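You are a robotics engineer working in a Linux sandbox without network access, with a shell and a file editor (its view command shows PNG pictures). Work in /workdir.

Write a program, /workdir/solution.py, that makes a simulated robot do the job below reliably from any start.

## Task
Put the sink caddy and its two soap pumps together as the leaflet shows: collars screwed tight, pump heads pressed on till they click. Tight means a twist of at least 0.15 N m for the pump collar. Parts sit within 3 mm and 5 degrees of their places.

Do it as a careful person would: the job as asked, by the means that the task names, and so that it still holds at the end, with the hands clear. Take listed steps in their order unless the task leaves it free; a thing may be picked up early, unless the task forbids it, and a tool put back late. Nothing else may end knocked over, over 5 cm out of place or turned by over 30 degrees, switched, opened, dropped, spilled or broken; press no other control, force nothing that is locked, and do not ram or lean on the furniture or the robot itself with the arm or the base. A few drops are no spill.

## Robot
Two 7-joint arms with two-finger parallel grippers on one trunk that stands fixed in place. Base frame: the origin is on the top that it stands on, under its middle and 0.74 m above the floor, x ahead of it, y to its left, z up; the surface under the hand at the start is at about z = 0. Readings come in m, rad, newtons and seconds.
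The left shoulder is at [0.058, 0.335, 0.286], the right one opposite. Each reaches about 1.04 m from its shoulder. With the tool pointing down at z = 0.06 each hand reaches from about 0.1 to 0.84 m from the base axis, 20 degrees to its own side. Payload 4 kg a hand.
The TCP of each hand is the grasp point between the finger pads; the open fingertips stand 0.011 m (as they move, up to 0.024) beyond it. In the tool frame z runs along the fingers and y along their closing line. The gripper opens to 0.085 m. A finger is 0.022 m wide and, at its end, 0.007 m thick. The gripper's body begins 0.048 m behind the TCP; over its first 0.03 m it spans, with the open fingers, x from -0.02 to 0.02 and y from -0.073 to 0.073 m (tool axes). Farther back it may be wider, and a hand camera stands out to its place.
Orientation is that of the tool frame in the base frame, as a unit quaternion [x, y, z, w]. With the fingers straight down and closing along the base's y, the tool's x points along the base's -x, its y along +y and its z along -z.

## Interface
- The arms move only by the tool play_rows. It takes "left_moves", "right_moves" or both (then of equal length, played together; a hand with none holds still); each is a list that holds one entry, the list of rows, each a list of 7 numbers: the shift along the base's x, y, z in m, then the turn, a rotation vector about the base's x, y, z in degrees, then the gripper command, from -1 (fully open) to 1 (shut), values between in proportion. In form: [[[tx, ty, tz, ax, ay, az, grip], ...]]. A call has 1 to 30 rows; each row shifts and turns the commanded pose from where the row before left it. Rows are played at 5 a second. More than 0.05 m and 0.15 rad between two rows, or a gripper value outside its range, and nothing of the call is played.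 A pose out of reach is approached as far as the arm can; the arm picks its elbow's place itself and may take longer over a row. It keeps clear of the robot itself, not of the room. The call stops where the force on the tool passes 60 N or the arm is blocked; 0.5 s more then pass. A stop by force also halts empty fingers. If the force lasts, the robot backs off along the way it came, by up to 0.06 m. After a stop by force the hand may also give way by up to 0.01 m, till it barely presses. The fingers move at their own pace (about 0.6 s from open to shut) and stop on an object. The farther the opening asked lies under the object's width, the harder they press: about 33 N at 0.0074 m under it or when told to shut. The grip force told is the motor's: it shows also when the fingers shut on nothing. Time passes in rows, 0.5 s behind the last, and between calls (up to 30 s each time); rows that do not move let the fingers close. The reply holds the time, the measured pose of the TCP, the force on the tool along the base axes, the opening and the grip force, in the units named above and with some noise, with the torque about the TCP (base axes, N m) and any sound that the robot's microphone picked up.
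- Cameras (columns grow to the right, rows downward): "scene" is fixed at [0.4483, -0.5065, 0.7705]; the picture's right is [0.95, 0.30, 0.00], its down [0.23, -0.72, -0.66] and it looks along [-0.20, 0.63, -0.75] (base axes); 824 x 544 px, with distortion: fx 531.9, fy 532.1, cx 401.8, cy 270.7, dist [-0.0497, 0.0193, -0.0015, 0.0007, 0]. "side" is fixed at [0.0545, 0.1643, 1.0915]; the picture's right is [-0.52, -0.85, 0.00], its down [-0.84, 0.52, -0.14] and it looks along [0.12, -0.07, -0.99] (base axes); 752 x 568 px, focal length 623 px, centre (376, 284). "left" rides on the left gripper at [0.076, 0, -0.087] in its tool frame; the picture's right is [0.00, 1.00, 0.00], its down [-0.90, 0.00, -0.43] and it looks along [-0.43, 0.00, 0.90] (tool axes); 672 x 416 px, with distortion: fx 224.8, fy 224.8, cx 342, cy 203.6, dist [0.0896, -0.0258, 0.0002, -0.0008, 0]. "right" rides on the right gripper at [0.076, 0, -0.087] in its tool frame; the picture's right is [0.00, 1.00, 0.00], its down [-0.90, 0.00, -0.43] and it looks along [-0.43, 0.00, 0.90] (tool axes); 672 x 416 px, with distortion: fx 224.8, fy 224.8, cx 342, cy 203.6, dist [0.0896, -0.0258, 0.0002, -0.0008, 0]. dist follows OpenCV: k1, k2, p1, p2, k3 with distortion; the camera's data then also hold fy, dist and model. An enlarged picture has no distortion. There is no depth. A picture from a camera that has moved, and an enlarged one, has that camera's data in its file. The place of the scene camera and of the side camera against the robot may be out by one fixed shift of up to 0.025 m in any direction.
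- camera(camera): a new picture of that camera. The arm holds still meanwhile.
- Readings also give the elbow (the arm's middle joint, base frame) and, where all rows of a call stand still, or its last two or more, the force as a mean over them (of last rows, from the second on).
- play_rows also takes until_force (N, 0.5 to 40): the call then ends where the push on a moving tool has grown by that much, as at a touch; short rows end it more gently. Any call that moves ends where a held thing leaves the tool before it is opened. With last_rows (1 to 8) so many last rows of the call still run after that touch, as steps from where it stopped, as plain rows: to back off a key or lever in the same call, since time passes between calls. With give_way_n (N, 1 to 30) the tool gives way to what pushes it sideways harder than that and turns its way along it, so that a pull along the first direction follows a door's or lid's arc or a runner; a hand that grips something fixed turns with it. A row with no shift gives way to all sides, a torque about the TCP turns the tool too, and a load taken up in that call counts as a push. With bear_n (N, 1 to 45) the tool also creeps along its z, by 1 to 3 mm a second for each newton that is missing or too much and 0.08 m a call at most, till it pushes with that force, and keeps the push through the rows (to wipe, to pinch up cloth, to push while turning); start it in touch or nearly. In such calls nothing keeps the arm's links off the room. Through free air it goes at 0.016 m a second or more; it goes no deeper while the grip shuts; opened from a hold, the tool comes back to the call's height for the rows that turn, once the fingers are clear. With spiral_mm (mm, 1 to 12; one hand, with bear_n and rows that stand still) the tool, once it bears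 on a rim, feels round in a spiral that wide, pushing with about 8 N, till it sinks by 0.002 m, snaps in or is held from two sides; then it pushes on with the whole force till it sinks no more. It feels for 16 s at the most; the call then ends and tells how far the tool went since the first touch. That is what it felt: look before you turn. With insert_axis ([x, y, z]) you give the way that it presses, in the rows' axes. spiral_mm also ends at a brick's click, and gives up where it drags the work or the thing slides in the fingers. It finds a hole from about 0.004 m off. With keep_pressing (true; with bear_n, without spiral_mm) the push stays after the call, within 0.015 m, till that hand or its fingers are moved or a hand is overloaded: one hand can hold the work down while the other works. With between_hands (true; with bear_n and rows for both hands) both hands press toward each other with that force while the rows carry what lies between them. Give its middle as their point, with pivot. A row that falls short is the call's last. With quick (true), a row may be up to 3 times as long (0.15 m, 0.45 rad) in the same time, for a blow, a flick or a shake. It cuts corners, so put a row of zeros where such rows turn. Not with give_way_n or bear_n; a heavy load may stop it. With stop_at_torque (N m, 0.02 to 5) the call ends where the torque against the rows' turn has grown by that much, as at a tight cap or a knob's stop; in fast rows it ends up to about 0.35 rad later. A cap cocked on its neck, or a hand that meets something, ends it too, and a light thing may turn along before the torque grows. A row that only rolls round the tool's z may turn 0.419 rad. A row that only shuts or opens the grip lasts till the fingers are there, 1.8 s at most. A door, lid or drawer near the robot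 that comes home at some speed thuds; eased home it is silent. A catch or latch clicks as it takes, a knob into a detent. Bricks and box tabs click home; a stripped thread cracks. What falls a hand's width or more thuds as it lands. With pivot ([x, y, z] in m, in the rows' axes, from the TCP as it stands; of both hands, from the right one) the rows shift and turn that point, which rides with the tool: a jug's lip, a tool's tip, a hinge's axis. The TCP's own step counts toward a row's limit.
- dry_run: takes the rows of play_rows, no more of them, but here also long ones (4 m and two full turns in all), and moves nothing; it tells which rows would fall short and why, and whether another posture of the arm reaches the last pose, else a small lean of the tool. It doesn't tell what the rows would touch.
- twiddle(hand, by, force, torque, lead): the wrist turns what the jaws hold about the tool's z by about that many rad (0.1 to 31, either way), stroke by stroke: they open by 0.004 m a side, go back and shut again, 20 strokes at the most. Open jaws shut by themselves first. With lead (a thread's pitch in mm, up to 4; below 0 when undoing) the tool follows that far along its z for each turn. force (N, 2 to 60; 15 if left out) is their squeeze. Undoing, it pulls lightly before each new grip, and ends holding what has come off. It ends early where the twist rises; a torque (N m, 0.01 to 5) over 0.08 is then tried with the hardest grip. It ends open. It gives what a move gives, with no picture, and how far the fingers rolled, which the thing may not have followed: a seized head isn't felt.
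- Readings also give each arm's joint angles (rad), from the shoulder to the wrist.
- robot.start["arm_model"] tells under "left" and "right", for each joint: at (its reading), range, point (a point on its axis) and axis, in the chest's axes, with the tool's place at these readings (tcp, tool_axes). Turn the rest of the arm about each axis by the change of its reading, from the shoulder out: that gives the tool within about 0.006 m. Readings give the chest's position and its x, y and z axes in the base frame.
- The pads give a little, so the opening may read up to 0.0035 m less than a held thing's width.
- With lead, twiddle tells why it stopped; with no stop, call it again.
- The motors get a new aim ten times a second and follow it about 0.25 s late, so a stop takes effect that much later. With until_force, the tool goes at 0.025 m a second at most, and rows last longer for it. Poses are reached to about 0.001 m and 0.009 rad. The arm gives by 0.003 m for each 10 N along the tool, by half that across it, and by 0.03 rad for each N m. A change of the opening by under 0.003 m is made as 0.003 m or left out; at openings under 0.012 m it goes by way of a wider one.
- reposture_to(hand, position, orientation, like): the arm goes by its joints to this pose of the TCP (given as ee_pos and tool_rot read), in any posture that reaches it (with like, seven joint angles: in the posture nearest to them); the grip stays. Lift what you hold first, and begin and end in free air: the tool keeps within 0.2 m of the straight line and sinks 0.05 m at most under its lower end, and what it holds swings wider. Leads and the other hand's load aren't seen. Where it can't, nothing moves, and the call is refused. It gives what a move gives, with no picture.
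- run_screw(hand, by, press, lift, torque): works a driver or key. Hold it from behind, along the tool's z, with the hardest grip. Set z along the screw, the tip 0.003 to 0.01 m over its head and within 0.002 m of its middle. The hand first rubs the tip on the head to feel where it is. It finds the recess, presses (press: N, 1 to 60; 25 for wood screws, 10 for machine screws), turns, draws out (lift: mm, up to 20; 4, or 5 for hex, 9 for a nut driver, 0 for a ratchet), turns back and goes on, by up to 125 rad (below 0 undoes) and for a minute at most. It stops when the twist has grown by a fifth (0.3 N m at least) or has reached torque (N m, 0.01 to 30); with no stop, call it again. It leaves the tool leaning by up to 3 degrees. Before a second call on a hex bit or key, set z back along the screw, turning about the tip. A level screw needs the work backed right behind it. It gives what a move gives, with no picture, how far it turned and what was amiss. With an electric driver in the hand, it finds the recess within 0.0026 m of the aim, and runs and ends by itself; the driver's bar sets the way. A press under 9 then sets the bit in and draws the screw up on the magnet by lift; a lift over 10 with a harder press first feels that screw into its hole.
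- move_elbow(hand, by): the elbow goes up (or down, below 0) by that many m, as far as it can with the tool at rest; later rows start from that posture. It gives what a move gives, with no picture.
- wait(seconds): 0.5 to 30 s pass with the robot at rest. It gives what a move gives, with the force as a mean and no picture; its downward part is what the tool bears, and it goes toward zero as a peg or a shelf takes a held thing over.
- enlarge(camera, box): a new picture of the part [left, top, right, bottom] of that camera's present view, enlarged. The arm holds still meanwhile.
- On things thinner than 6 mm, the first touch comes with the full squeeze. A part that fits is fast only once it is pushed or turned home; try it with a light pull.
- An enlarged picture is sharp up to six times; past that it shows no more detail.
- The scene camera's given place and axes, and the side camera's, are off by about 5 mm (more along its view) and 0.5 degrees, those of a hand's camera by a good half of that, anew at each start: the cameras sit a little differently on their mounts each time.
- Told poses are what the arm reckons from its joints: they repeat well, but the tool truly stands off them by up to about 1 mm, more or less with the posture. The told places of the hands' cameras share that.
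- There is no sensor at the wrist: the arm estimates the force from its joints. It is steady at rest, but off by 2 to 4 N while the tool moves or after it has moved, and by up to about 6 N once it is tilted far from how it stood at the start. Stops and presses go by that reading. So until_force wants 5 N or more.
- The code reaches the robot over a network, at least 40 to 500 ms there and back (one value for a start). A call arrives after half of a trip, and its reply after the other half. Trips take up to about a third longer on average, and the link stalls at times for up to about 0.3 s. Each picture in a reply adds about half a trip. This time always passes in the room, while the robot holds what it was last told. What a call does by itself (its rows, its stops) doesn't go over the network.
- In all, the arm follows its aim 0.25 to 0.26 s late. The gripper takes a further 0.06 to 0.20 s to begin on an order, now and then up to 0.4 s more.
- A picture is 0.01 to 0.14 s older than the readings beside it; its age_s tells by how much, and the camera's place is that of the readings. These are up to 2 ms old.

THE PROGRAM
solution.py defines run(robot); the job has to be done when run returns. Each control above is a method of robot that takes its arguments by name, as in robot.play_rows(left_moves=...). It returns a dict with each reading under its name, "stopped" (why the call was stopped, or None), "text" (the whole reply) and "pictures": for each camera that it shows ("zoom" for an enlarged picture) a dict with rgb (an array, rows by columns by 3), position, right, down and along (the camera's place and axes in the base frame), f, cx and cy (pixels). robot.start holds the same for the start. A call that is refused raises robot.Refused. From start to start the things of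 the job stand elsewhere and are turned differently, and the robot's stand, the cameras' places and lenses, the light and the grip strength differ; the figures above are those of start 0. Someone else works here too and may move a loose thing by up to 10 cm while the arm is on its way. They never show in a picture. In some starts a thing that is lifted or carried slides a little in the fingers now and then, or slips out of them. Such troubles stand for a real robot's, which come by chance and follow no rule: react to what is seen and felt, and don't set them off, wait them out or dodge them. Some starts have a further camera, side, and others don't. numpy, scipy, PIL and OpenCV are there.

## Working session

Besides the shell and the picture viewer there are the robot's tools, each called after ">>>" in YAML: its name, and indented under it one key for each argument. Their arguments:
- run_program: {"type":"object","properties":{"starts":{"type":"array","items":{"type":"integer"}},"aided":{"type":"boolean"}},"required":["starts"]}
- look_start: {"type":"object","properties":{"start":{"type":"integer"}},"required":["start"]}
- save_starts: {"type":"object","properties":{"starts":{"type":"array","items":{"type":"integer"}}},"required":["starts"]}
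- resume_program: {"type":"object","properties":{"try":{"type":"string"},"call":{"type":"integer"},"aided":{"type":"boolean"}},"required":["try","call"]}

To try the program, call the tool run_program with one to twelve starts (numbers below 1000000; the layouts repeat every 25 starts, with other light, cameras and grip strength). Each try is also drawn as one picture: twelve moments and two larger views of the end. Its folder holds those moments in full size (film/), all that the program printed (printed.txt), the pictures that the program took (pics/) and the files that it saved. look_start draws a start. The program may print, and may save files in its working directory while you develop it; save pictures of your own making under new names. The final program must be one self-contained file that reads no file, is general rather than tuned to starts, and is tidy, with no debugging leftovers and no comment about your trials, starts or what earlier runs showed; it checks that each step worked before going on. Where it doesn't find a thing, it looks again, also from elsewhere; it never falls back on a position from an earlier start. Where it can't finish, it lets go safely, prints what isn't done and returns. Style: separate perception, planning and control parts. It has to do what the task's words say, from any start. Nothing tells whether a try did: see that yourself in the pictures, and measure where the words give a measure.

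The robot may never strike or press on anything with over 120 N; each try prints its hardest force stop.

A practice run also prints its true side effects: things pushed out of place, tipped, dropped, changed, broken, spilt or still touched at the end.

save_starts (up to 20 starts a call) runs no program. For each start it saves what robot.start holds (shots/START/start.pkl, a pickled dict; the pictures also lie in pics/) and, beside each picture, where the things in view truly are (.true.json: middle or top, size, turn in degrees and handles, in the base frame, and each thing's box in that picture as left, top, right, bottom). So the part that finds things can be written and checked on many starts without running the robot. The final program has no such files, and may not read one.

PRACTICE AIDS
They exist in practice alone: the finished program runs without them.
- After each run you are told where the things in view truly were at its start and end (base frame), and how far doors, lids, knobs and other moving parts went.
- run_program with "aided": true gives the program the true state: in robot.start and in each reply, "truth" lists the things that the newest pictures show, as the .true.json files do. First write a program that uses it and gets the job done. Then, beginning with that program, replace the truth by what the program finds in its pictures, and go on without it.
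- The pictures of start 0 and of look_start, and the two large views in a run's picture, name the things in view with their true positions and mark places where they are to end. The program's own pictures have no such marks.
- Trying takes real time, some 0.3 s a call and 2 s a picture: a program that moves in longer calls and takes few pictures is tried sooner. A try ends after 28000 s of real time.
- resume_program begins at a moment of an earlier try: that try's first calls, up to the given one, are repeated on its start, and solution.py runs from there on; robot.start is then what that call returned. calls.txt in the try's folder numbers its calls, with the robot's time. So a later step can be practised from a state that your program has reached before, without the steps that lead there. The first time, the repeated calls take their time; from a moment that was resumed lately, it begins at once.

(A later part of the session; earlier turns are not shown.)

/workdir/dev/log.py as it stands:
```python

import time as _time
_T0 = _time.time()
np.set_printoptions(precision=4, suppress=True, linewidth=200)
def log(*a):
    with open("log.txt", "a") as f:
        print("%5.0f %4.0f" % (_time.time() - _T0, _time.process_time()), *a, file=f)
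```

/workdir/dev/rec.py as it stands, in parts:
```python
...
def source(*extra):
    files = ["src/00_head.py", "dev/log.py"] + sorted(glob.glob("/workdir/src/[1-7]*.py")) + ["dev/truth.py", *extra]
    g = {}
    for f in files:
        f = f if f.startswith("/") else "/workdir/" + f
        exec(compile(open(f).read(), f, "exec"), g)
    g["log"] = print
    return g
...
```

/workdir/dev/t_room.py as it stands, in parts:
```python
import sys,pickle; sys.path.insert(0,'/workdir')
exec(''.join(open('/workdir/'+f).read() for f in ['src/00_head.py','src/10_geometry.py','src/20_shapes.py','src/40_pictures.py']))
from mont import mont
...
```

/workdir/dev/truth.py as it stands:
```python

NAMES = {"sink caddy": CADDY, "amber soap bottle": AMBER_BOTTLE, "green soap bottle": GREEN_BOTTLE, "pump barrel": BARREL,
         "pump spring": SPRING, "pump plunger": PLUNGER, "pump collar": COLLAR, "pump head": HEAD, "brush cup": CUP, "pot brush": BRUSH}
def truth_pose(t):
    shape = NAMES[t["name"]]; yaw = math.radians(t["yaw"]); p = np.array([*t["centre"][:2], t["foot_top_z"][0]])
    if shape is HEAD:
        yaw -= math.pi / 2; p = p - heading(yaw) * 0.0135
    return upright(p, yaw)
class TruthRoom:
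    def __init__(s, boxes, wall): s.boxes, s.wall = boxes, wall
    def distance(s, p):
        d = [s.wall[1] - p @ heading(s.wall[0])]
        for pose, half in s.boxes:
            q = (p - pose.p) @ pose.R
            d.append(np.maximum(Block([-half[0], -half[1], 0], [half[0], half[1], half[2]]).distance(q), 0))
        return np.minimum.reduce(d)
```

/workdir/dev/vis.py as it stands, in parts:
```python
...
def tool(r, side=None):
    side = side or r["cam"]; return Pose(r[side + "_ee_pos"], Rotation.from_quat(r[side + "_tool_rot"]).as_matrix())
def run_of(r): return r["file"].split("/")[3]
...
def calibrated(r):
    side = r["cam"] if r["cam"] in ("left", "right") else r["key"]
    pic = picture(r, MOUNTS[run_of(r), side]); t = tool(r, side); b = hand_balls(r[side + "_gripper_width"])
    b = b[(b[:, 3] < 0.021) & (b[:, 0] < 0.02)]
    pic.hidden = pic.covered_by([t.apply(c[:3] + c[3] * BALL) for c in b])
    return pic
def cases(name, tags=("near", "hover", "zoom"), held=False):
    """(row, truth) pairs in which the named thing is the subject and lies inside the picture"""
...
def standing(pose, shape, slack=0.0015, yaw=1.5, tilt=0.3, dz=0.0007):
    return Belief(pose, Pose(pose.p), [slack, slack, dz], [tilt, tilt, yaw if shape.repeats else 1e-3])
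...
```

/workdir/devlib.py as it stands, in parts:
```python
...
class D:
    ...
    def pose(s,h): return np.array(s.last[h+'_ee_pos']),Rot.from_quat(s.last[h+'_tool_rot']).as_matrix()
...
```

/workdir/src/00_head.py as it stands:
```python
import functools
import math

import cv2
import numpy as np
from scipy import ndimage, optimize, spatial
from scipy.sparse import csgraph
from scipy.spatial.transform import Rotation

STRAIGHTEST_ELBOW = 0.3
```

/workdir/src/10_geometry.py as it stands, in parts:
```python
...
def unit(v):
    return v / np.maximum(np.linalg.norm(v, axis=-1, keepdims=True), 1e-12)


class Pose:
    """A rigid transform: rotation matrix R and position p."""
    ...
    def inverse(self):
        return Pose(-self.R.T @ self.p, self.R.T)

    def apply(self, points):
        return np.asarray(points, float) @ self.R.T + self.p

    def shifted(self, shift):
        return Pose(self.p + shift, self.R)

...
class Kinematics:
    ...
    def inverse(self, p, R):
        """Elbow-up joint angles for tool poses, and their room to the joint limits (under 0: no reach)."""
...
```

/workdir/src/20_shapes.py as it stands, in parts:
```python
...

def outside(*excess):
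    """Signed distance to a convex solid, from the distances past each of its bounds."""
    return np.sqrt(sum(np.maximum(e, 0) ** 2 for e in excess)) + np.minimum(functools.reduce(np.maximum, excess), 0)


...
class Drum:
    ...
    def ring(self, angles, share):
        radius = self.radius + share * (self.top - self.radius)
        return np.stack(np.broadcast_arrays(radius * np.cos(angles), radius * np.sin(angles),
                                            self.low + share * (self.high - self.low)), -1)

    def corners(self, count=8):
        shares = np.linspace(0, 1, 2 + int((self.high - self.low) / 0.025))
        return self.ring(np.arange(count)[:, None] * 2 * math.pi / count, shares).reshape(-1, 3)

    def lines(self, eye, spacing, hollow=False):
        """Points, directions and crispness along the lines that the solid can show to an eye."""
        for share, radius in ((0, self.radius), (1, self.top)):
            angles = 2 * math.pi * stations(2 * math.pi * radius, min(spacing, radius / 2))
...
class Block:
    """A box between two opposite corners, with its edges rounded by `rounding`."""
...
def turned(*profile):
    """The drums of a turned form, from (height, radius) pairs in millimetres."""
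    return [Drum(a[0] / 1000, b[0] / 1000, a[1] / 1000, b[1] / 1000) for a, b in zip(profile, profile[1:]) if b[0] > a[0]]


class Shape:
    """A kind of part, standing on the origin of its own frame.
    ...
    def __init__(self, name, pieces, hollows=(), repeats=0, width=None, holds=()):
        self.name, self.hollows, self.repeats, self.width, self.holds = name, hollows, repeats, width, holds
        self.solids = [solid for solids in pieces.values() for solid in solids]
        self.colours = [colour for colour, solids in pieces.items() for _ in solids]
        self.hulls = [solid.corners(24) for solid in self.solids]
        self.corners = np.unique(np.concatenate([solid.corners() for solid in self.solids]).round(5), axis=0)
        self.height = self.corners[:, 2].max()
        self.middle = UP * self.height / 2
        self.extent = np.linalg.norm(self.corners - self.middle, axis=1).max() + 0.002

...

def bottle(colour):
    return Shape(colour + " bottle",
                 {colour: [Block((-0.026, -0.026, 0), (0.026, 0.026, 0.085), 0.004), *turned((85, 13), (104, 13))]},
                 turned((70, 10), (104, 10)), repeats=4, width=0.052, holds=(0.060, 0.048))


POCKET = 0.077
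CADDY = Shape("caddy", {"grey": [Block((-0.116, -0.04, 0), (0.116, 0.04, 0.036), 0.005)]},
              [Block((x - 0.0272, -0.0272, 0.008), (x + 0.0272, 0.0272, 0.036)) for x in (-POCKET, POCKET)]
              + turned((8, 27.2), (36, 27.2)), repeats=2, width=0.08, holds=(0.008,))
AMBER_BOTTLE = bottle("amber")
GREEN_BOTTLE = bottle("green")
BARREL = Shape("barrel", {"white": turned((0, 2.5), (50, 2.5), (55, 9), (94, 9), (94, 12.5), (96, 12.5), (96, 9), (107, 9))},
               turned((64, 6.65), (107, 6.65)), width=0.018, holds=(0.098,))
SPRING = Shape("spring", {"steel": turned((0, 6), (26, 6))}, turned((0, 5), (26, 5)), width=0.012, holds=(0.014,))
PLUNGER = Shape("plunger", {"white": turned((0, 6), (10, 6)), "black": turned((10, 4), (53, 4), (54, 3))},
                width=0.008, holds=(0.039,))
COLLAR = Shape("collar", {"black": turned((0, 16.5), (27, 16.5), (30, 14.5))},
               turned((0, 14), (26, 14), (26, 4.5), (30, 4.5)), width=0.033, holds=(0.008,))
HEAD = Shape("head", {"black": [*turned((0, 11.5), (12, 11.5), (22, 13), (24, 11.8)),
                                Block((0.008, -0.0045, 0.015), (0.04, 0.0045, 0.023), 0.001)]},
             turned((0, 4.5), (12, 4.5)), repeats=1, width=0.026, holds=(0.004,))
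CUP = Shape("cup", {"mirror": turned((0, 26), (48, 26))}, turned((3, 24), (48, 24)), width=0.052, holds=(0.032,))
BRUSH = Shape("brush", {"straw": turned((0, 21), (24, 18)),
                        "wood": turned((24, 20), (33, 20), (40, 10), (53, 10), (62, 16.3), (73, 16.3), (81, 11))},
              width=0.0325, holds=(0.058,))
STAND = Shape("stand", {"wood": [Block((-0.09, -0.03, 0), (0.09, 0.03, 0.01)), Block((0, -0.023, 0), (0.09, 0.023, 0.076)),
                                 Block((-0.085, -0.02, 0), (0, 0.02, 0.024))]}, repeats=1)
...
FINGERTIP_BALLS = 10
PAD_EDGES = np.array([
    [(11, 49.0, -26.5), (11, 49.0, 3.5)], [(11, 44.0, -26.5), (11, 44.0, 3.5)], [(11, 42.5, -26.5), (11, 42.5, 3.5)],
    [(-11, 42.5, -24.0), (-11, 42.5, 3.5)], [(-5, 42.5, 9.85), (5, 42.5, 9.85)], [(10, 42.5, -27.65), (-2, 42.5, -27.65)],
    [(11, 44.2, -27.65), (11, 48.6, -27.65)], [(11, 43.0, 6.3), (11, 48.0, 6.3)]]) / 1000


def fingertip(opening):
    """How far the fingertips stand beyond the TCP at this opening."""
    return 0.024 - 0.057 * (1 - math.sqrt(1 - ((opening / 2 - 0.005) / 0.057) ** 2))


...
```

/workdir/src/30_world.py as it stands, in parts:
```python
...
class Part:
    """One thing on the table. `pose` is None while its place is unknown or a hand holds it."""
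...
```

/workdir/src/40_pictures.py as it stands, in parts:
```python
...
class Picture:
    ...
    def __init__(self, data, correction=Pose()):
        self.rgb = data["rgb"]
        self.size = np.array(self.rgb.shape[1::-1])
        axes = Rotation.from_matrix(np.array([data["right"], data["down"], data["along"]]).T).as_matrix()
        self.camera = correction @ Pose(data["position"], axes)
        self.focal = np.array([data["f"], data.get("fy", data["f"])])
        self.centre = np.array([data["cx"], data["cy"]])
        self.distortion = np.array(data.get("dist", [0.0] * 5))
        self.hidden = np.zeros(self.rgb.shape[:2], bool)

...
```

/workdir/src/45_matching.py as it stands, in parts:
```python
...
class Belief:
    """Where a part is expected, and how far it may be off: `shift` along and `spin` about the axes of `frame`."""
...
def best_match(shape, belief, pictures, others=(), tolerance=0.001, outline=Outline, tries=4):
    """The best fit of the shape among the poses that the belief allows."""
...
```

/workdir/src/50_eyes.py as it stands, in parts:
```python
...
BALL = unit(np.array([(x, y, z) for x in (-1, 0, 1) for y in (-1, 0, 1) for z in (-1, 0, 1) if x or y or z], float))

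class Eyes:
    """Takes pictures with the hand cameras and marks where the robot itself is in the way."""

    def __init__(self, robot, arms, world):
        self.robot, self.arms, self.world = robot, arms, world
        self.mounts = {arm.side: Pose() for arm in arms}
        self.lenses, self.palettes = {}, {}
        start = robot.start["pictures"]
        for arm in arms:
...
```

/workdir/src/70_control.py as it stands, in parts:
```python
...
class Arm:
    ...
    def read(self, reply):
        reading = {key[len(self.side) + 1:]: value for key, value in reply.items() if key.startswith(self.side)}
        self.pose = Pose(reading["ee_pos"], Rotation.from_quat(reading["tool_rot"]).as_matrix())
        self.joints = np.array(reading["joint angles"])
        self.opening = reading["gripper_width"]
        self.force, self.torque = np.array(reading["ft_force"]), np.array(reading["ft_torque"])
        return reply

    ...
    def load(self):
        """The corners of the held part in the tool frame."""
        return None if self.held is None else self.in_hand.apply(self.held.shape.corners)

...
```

View /workdir/tmp/m.png

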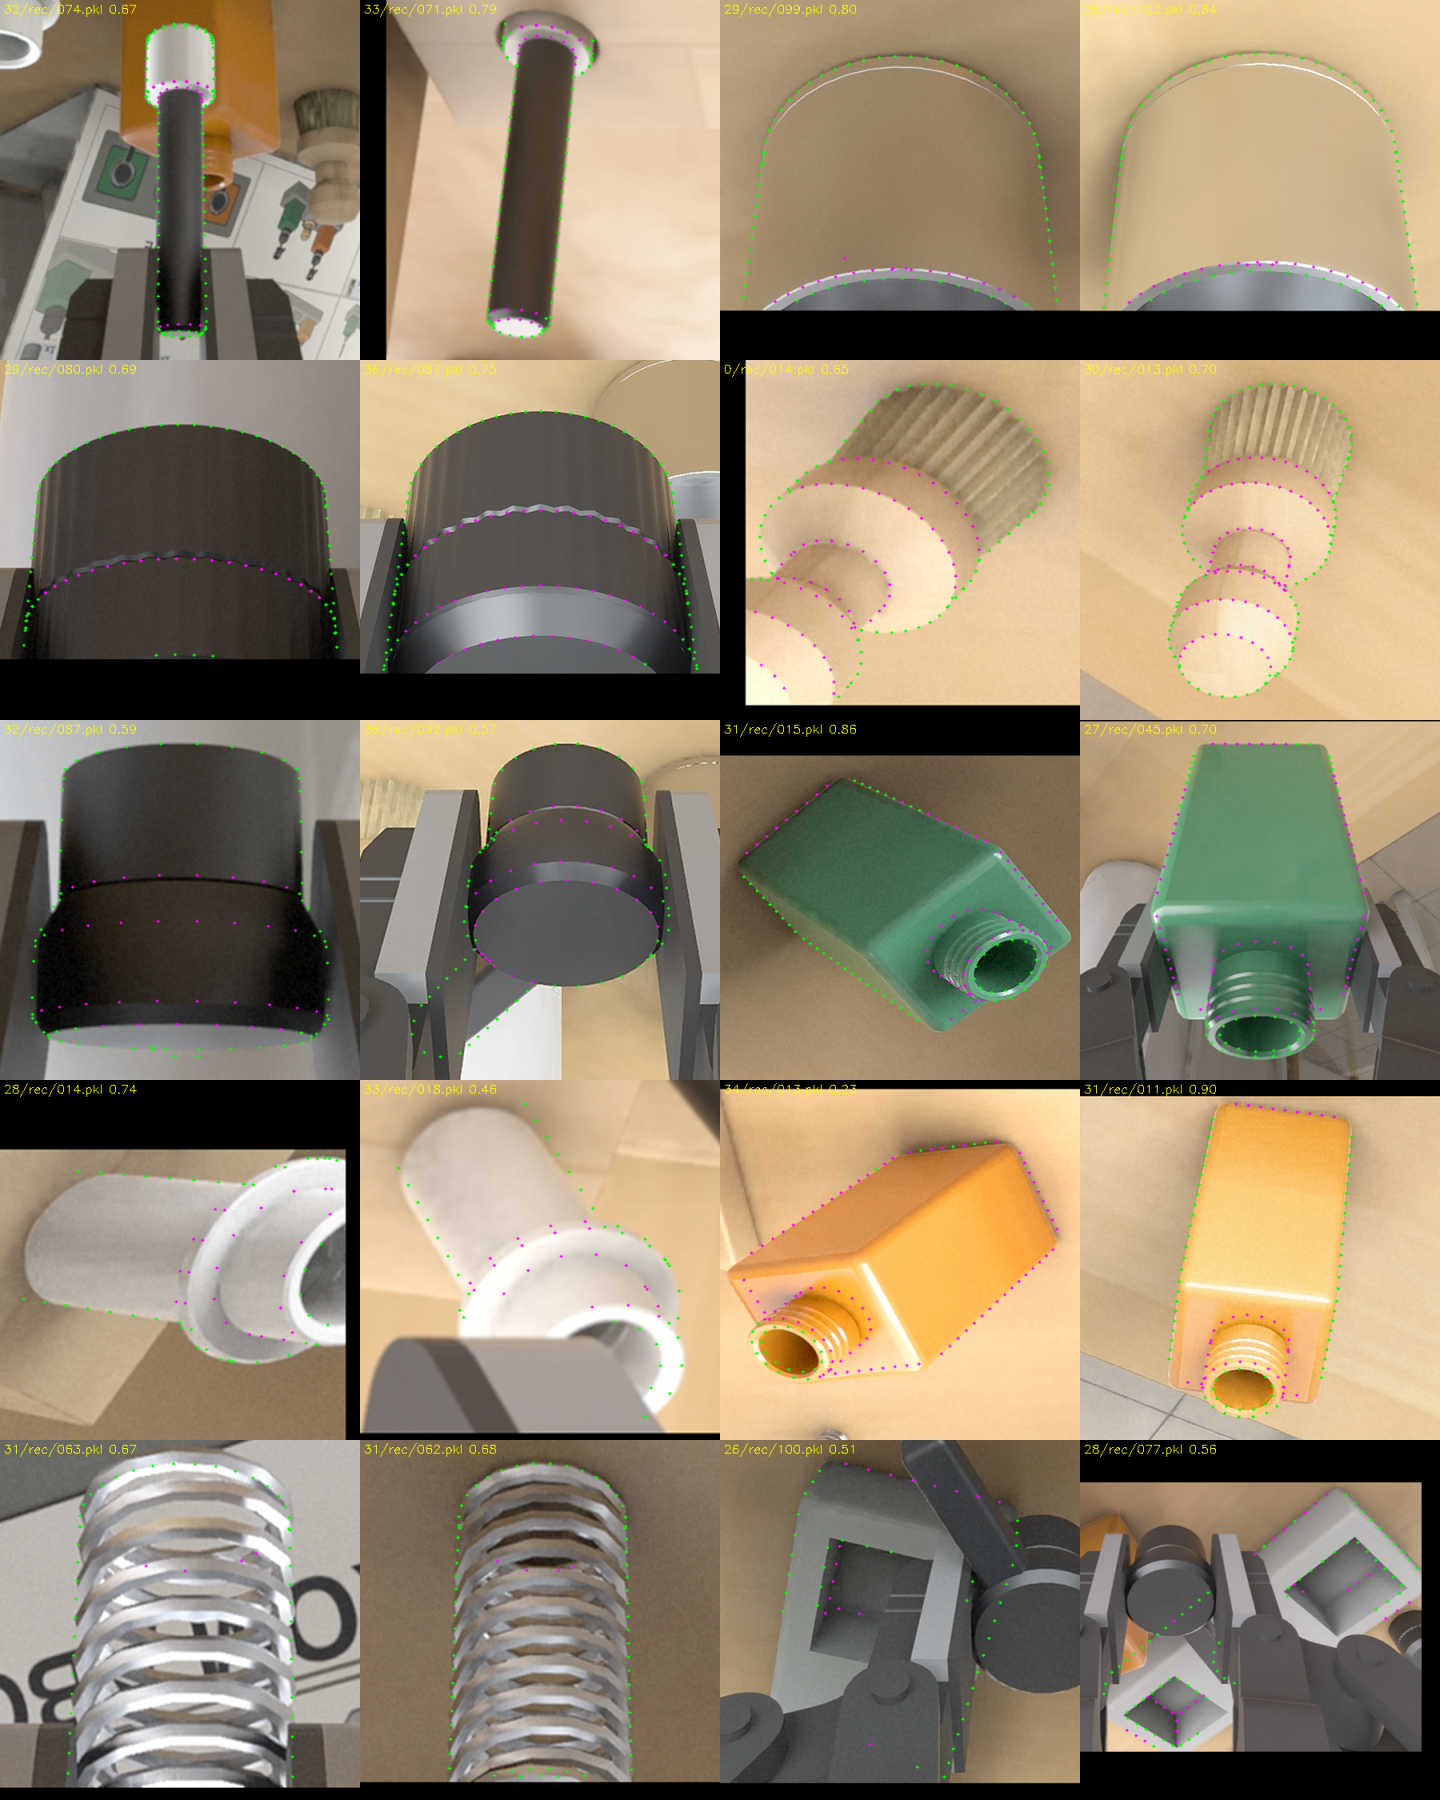

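```bash
cd /workdir && python3 - <<'EOF'
s=open('src/20_shapes.py').read()
a=s.index("def bottle(colour):"); b=s.index("STAND = Shape(")
s=s[:a]+'''def bottle(colour):
    body = Block((-0.0261, -0.0261, 0), (0.0261, 0.0261, 0.086), 0.0045)
    return Shape(colour + " bottle", {colour: [body, *turned((86, 12), (92, 12), (93, 13.1), (103, 13.1), (104, 12))]},
                 turned((70, 9.7), (104, 9.7)), repeats=4, width=0.052, holds=(0.060, 0.048))


POCKET = 0.076
CADDY = Shape("caddy", {"grey": [Block((-0.116, -0.04, 0), (0.116, 0.04, 0.036), 0.004)]},
              [Block((x - 0.027, -0.027, 0.008), (x + 0.027, 0.027, 0.036)) for x in (-POCKET, POCKET)]
              + turned((8, 27), (36, 27)), repeats=2, width=0.08, holds=(0.008,))
AMBER_BOTTLE = bottle("amber")
GREEN_BOTTLE = bottle("green")
BARREL = Shape("barrel", {"white": turned((0, 2.5), (50, 2.5), (55, 9), (95.5, 9), (95.5, 12.5), (97, 12.5), (97, 9), (107.3, 9))},
               turned((64, 6.6), (107.3, 6.6)), width=0.018, holds=(0.099,))
SPRING = Shape("spring", {"steel": turned((0, 5.8), (25.5, 5.8))}, turned((0, 5), (25.5, 5)), width=0.012, holds=(0.014,))
PLUNGER = Shape("plunger", {"white": turned((0, 6.2), (11.8, 6.2)), "black": turned((11.8, 4), (53.4, 4), (54.3, 3.1))},
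                width=0.008, holds=(0.039,))
COLLAR = Shape("collar", {"black": turned((0, 16.6), (16, 16.6), (16, 16.2), (26.3, 16.2), (30, 14))},
               turned((0, 14), (28, 14), (28, 4.65), (30, 4.65)), width=0.033, holds=(0.008,))
HEAD = Shape("head", {"black": [*turned((0, 11), (11.5, 11), (15.6, 13), (22, 13), (23.7, 11.55)),
                                Block((0.008, -0.0039, 0.0154), (0.04, 0.0039, 0.0222), 0.0012)]},
             turned((0, 4.2), (11, 4.2)), repeats=1, width=0.026, holds=(0.004,))
CUP = Shape("cup", {"mirror": turned((0, 26), (47.6, 26))}, turned((2, 24.2), (47.6, 24.2)), width=0.052, holds=(0.032,))
BRUSH = Shape("brush", {"straw": turned((0, 21.4), (28, 18.6)),
                        "wood": turned((28, 21), (37.2, 21), (43.8, 10.8), (56.2, 10.8), (63.3, 16.5), (72.5, 16.5), (80, 12))},
              width=0.0325, holds=(0.058,))
'''+s[b:]
s=s.replace('''    def corners(self, count=8):
        shares = np.linspace(0, 1, 2 + int((self.high - self.low) / 0.025))
        return self.ring(np.arange(count)[:, None] * 2 * math.pi / count, shares).reshape(-1, 3)
''','''    def corners(self, count=8):
        shares = np.linspace(0, 1, 2 + int((self.high - self.low) / 0.025))
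        return self.ring(np.arange(count)[:, None] * 2 * math.pi / count, shares).reshape(-1, 3)

    def hull(self):
        return self.corners(24)
''')
s=s.replace('''    def corners(self, count=8):
        steps = [np.linspace(a, b, 2 + int((b - a) / 0.03))''','''    def hull(self):
        return (self.middle + self.half * np.sign(BALL[np.all(BALL != 0, 1), None]) + self.rounding * BALL).reshape(-1, 3)

    def corners(self):
        steps = [np.linspace(a, b, 2 + int((b - a) / 0.03))''')
s=s.replace("self.hulls = [solid.corners(24) for solid in self.solids]","self.hulls = [solid.hull() for solid in self.solids]")
s=s.replace("def outside(*excess):",'''BALL = unit(np.array([step for step in itertools.product((-1, 0, 1), repeat=3) if any(step)], float))


def outside(*excess):''')
s=s.replace("return 0.024 - 0.057 * (1 - math.sqrt(1 - ((opening / 2 - 0.005) / 0.057) ** 2))","return 0.0244 - 0.057 * (1 - math.sqrt(1 - ((opening / 2 - 0.006) / 0.057) ** 2))")
a=s.index("PAD_EDGES = "); b=s.index("def fingertip")
s=s[:a]+'''PAD_EDGES = np.array([
    [(11, 49.0, -25.5), (11, 49.0, 4.5)], [(11, 44.0, -25.5), (11, 44.0, 4.5)], [(11, 42.5, -25.5), (11, 42.5, 4.5)],
    [(-11, 42.5, -23.0), (-11, 42.5, 4.5)], [(-5, 42.5, 11.0), (5, 42.5, 11.0)], [(10, 42.5, -26.5), (-2, 42.5, -26.5)],
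    [(11, 44.2, -26.5), (11, 48.6, -26.5)], [(11, 43.0, 7.45), (11, 48.0, 7.45)]]) / 1000


'''+s[b:]
open('src/20_shapes.py','w').write(s)
s=open('src/50_eyes.py').read()
a=s.index("BALL = "); b=s.index("class Eyes")
s=s[:a]+s[b:]; open('src/50_eyes.py','w').write(s)
s=open('src/00_head.py').read().replace("import math","import itertools\nimport math"); open('src/00_head.py','w').write(s)
s=open('src/40_pictures.py').read().replace('self.centre = np.array([data["cx"], data["cy"]])','self.centre = np.array([data["cx"], data["cy"]]) - 0.5'); open('src/40_pictures.py','w').write(s)
EOF
cd dev && export OMP_NUM_THREADS=1 && python3 t_pads.py > ../tmp/o1; tail -4 ../tmp/o1; python3 - <<'EOF'
import pickle,numpy as np,re
v=[list(map(float,re.findall(r'-?\d+\.\d*',l.split('sup')[1])[1:7])) for l in open('/workdir/tmp/o1') if 'sup' in l]
print(np.mean(v,0).round(2),np.std(v,0).round(2))
EOF
cat > t_acc.py <<'EOF'
"""accuracy of single-picture fits: static vs truth (tool frame), hover vs near consistency, held y-offset"""
from vis import *
out = []
for name in sys.argv[2].split(","):
    shape = NAMES[name]
    for held in (False, True):
        for r, t, s in cases(name, ("lifted", "carried", "back") if held else ("near", "hover", "zoom"), held):
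            if not r["tag"].endswith((shape.name, name)): continue
            pic = calibrated(r); pose = truth_pose(t); T = tool(r); others = []
            if held:
                pic.hidden[:] = False; y = T.inverse().apply(pose.apply(shape.middle))[1]; pose = pose.shifted(-y * T.R[:, 1])
                b = Belief(pose, Pose(T.p, T.R), [0.002, 0.0006, 0.003], [0.5, 2.5, 1.5 if shape.repeats else 0.5])
            else:
                b = standing(pose, shape, 0.002, tilt=1.0 if name in ("pump barrel", "pump plunger") else 0.2, dz=0.0007)
                if name in ("pump barrel", "pump plunger"): others = [Part(Shape("s", {"wood": turned((0, 30), ((58 if name == "pump barrel" else 10), 30))}), Pose(pose.p))]
            m = best_match(shape, b, [pic], others, tolerance=0.001)
            if m.views: out.append(dict(name=name, held=held, run=run_of(r), side=r["cam"], tag=r["tag"].split()[0], file=r["file"], T=(T.p, T.R), truth=truth_pose(t).p, p=m.pose.p, R=m.pose.R, sup=m.support, err=m.error, n=m.views[0][1].crisp.sum(), dist=np.linalg.norm(pic.camera.p - m.pose.p), tilt=t["tilt"]))
pickle.dump(out, open(sys.argv[1], "wb"))
EOF
(time python3 t_acc.py ../tmp/a1.pkl "pump plunger,pump collar,pump head,pump spring") 2>&1 | grep real & python3 t_acc.py ../tmp/a2.pkl "pump barrel,brush cup,pot brush,green soap bottle,amber soap bottle,sink caddy"; wait
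cat > t_acc2.py <<'EOF'
import pickle, numpy as np, collections
np.set_printoptions(precision=2, suppress=True, linewidth=200)
A = pickle.load(open("/workdir/tmp/a1.pkl", "rb")) + pickle.load(open("/workdir/tmp/a2.pkl", "rb"))
mad = lambda D: 1.48 * np.median(np.abs(D - np.median(D, 0)), 0)
for name in sorted({a["name"] for a in A}):
    for tag in ("zoom", "hover", "near", "held"):
        S = [a for a in A if a["name"] == name and (a["held"] if tag == "held" else a["tag"] == tag and not a["held"])]
        if not S: continue
        D = np.array([a["T"][1].T @ (a["p"] - a["truth"]) for a in S]) * 1000
        print("%-18s %-5s n=%3d sup" % (name, tag, len(S)), np.percentile([a["sup"] for a in S], [0, 10, 50]), "med", np.median(D, 0), "mad", mad(D), "max", np.abs(D).max(0))
    pairs = [(a, b) for a in A for b in A if a["name"] == b["name"] == name and a["tag"] == "hover" and b["tag"] == "near" and a["run"] == b["run"] and int(b["file"][-7:-4]) == int(a["file"][-7:-4]) + 1 and np.linalg.norm(a["truth"] - b["truth"]) < 0.002]
    if pairs:
        D = np.array([a["T"][1].T @ (b["p"] - a["p"]) for a, b in pairs]) * 1000; print("      near-hover", len(D), np.median(D, 0), mad(D), np.abs(D).max(0))
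EOF
python3 t_acc2.py
```

```text
[[-0.2  -0.07  0.29 -0.06 -0.31 -0.21 -0.22 -0.23]
 [-0.18 -0.01  0.37 -0.05 -0.29 -0.19 -0.25 -0.32]]
[[0.12 0.07 0.09 0.13 0.19 0.12 0.12 0.65]
 [0.13 0.08 0.12 0.14 0.17 0.2  0.17 0.75]]
[-0.27 -0.23  0.01 -0.05  0.04  0.08] [1.99 1.7  2.93 0.17 0.15 0.14]
real	0m59.355s
amber soap bottle  zoom  n= 12 sup [0.63 0.66 0.71] med [-0.21  0.3   0.1 ] mad [0.99 0.81 0.18] max [2.77 2.01 0.4 ]
amber soap bottle  hover n= 11 sup [0.63 0.75 0.81] med [-0.19 -0.14 -0.49] mad [1.5  0.59 0.49] max [2.61 1.26 1.24]
amber soap bottle  near  n= 11 sup [0.66 0.68 0.76] med [-0.23  0.08 -0.1 ] mad [1.31 0.7  0.29] max [2.43 1.64 1.15]
amber soap bottle  held  n= 29 sup [0.62 0.64 0.7 ] med [-0.35 -0.1  -0.16] mad [1.08 0.7  1.  ] max [2.32 1.71 2.03]
      near-hover 11 [0.16 0.04 0.26] [0.33 0.24 0.46] [1.2  0.43 1.43]
brush cup          zoom  n= 12 sup [0.69 0.7  0.75] med [-0.32  0.42  0.2 ] mad [0.79 0.81 0.38] max [3.05 1.86 0.73]
brush cup          hover n= 10 sup [0.77 0.77 0.82] med [0.85 0.5  0.2 ] mad [1.17 1.05 0.33] max [2.   2.58 1.22]
brush cup          near  n= 10 sup [0.7  0.75 0.82] med [ 0.77  0.28 -0.15] mad [1.21 0.9  0.22] max [2.01 2.27 0.91]
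brush cup          held  n= 19 sup [0.78 0.79 0.84] med [-0.13  0.12 -0.75] mad [1.3  0.67 0.55] max [2.69 2.53 1.93]
      near-hover 10 [-0.04 -0.05 -0.21] [0.15 0.2  0.4 ] [0.33 1.17 0.54]
green soap bottle  zoom  n= 12 sup [0.62 0.65 0.68] med [-0.22  0.42 -0.02] mad [0.61 0.96 0.2 ] max [2.41 2.51 0.35]
green soap bottle  hover n=  9 sup [0.73 0.73 0.81] med [0.07 0.49 0.12] mad [0.78 0.25 0.17] max [3.03 0.75 0.74]
green soap bottle  near  n=  9 sup [0.67 0.7  0.73] med [-0.23  0.42  0.09] mad [0.63 0.41 0.21] max [2.91 0.8  1.06]
green soap bottle  held  n= 26 sup [0.61 0.62 0.69] med [-0.4   0.24  0.69] mad [0.7  0.58 0.47] max [2.53 1.42 2.03]
      near-hover 9 [-0.15  0.05 -0.33] [0.32 0.18 0.22] [1.47 0.34 0.69]
pot brush          zoom  n= 12 sup [0.62 0.62 0.65] med [0.26 0.03 0.31] mad [1.35 1.19 0.11] max [3.1  4.01 0.48]
pot brush          hover n=  9 sup [0.59 0.62 0.66] med [1.15 1.64 0.37] mad [1.   1.4  0.54] max [2.13 2.7  0.76]
pot brush          near  n=  9 sup [0.6  0.64 0.66] med [0.47 1.37 0.13] mad [1.75 1.23 0.43] max [2.33 2.49 0.65]
      near-hover 9 [-0.12 -0.17 -0.1 ] [0.19 0.11 0.27] [0.68 0.5  0.45]
pump barrel        zoom  n= 47 sup [0.62 0.68 0.79] med [-0.24  0.28  0.  ] mad [0.61 0.57 0.13] max [2.01 2.78 0.27]
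pump barrel        hover n= 23 sup [0.35 0.74 0.81] med [-0.23  0.11  0.27] mad [0.41 1.28 0.28] max [2.7  2.87 0.78]
pump barrel        near  n= 24 sup [0.43 0.71 0.8 ] med [-0.49 -0.19  0.34] mad [0.4  1.57 0.2 ] max [2.54 2.78 2.03]
      near-hover 23 [-0.18 -0.1   0.09] [0.23 0.29 0.18] [0.65 2.37 0.46]
pump collar        zoom  n= 24 sup [0.58 0.62 0.7 ] med [-0.24  0.1  -0.01] mad [1.11 0.81 0.15] max [4.38 4.99 0.6 ]
pump collar        hover n= 20 sup [0.47 0.53 0.59] med [-0.39 -0.09  0.18] mad [0.82 1.05 0.37] max [2.52 2.77 1.15]
pump collar        near  n= 19 sup [0.55 0.63 0.67] med [-0.61  0.2  -0.04] mad [0.94 1.25 0.41] max [2.44 2.13 0.82]
pump collar        held  n= 47 sup [0.63 0.65 0.7 ] med [-0.64  0.22 -0.49] mad [0.92 0.81 0.72] max [3.27 2.52 2.82]
      near-hover 19 [ 0.02  0.01 -0.2 ] [0.2  0.26 0.18] [0.88 0.66 0.58]
pump head          zoom  n= 25 sup [0.57 0.65 0.74] med [-0.26  0.33  0.23] mad [1.07 1.24 0.14] max [3.2  2.87 0.44]
pump head          hover n= 19 sup [0.74 0.77 0.8 ] med [0.13 0.51 0.48] mad [0.91 0.82 0.36] max [2.48 2.38 0.94]
pump head          near  n= 19 sup [0.71 0.73 0.77] med [-0.33  0.51  0.62] mad [0.81 1.03 0.43] max [2.67 2.37 1.12]
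pump head          held  n= 53 sup [0.38 0.62 0.7 ] med [-0.99  0.32  0.77] mad [0.66 1.1  0.6 ] max [3.89 2.7  1.83]
      near-hover 19 [-0.34 -0.01  0.08] [0.35 0.24 0.25] [0.74 0.56 0.76]
pump plunger       zoom  n= 47 sup [0.35 0.66 0.8 ] med [-0.26  0.48  0.19] mad [0.83 0.92 0.07] max [3.05 2.93 0.38]
pump plunger       hover n= 24 sup [0.12 0.73 0.85] med [-0.39 -0.06  0.43] mad [0.59 1.27 0.22] max [1.73 3.5  1.63]
pump plunger       near  n= 23 sup [0.41 0.8  0.84] med [-0.46 -0.01  0.53] mad [0.6  1.41 0.44] max [1.73 3.06 1.49]
pump plunger       held  n= 59 sup [0.3  0.59 0.67] med [-1.22  0.08  0.93] mad [0.71 1.13 1.04] max [4.58 3.27 5.2 ]
      near-hover 23 [-0.15 -0.02  0.06] [0.25 0.22 0.19] [1.13 0.76 0.77]
pump spring        zoom  n= 24 sup [0.47 0.55 0.62] med [-0.32 -0.12  0.04] mad [1.48 0.78 0.07] max [3.57 2.37 0.29]
pump spring        hover n= 20 sup [0.57 0.6  0.69] med [-0.36  0.08 -0.03] mad [1.21 1.32 0.19] max [3.59 3.91 1.14]
pump spring        near  n= 20 sup [0.62 0.67 0.71] med [-0.16 -0.05  0.2 ] mad [0.74 1.41 0.42] max [3.34 3.76 1.33]
pump spring        held  n= 52 sup [0.4  0.56 0.68] med [-2.58  0.04  2.1 ] mad [2.17 0.82 2.29] max [7.31 2.76 7.69]
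      near-hover 20 [ 0.02 -0.06  0.02] [0.48 0.22 0.38] [1.07 0.63 1.28]
sink caddy         zoom  n= 12 sup [0.71 0.74 0.89] med [-0.75  0.05  0.16] mad [1.15 1.17 0.39] max [3.79 1.43 0.89]
```

```bash
cd /workdir; ls; wc -l src/*.py dev/*.py; cat mk.sh
```

```text
camlib.py
dev
devlib.py
devlib2.py
e1.py
e2.py
e3.py
e4.py
e5.py
e6.py
e7.py
kin.py
lay.py
mk.sh
mont.py
pics
runs
shots
solution.py
src
start0
tmp
    11 src/00_head.py
   143 src/10_geometry.py
   198 src/20_shapes.py
    55 src/30_world.py
   186 src/40_pictures.py
   192 src/45_matching.py
    60 src/50_eyes.py
   236 src/60_planning.py
    52 src/65_views.py
   117 src/70_control.py
    14 dev/chroma.py
   135 dev/collect.py
    10 dev/index.py
   130 dev/job1.py
     7 dev/log.py
    10 dev/m1.py
    37 dev/m2.py
    17 dev/rec.py
    18 dev/t_acc.py
    13 dev/t_acc2.py
    69 dev/t_dims.py
    19 dev/t_over.py
    21 dev/t_pads.py
    15 dev/t_room.py
    16 dev/truth.py
    48 dev/vis.py
     9 dev/x_rep.py
  1838 total
#!/bin/bash
cat src/00_head.py dev/log.py src/[1-7]*.py dev/truth.py "$@" > solution.py
```

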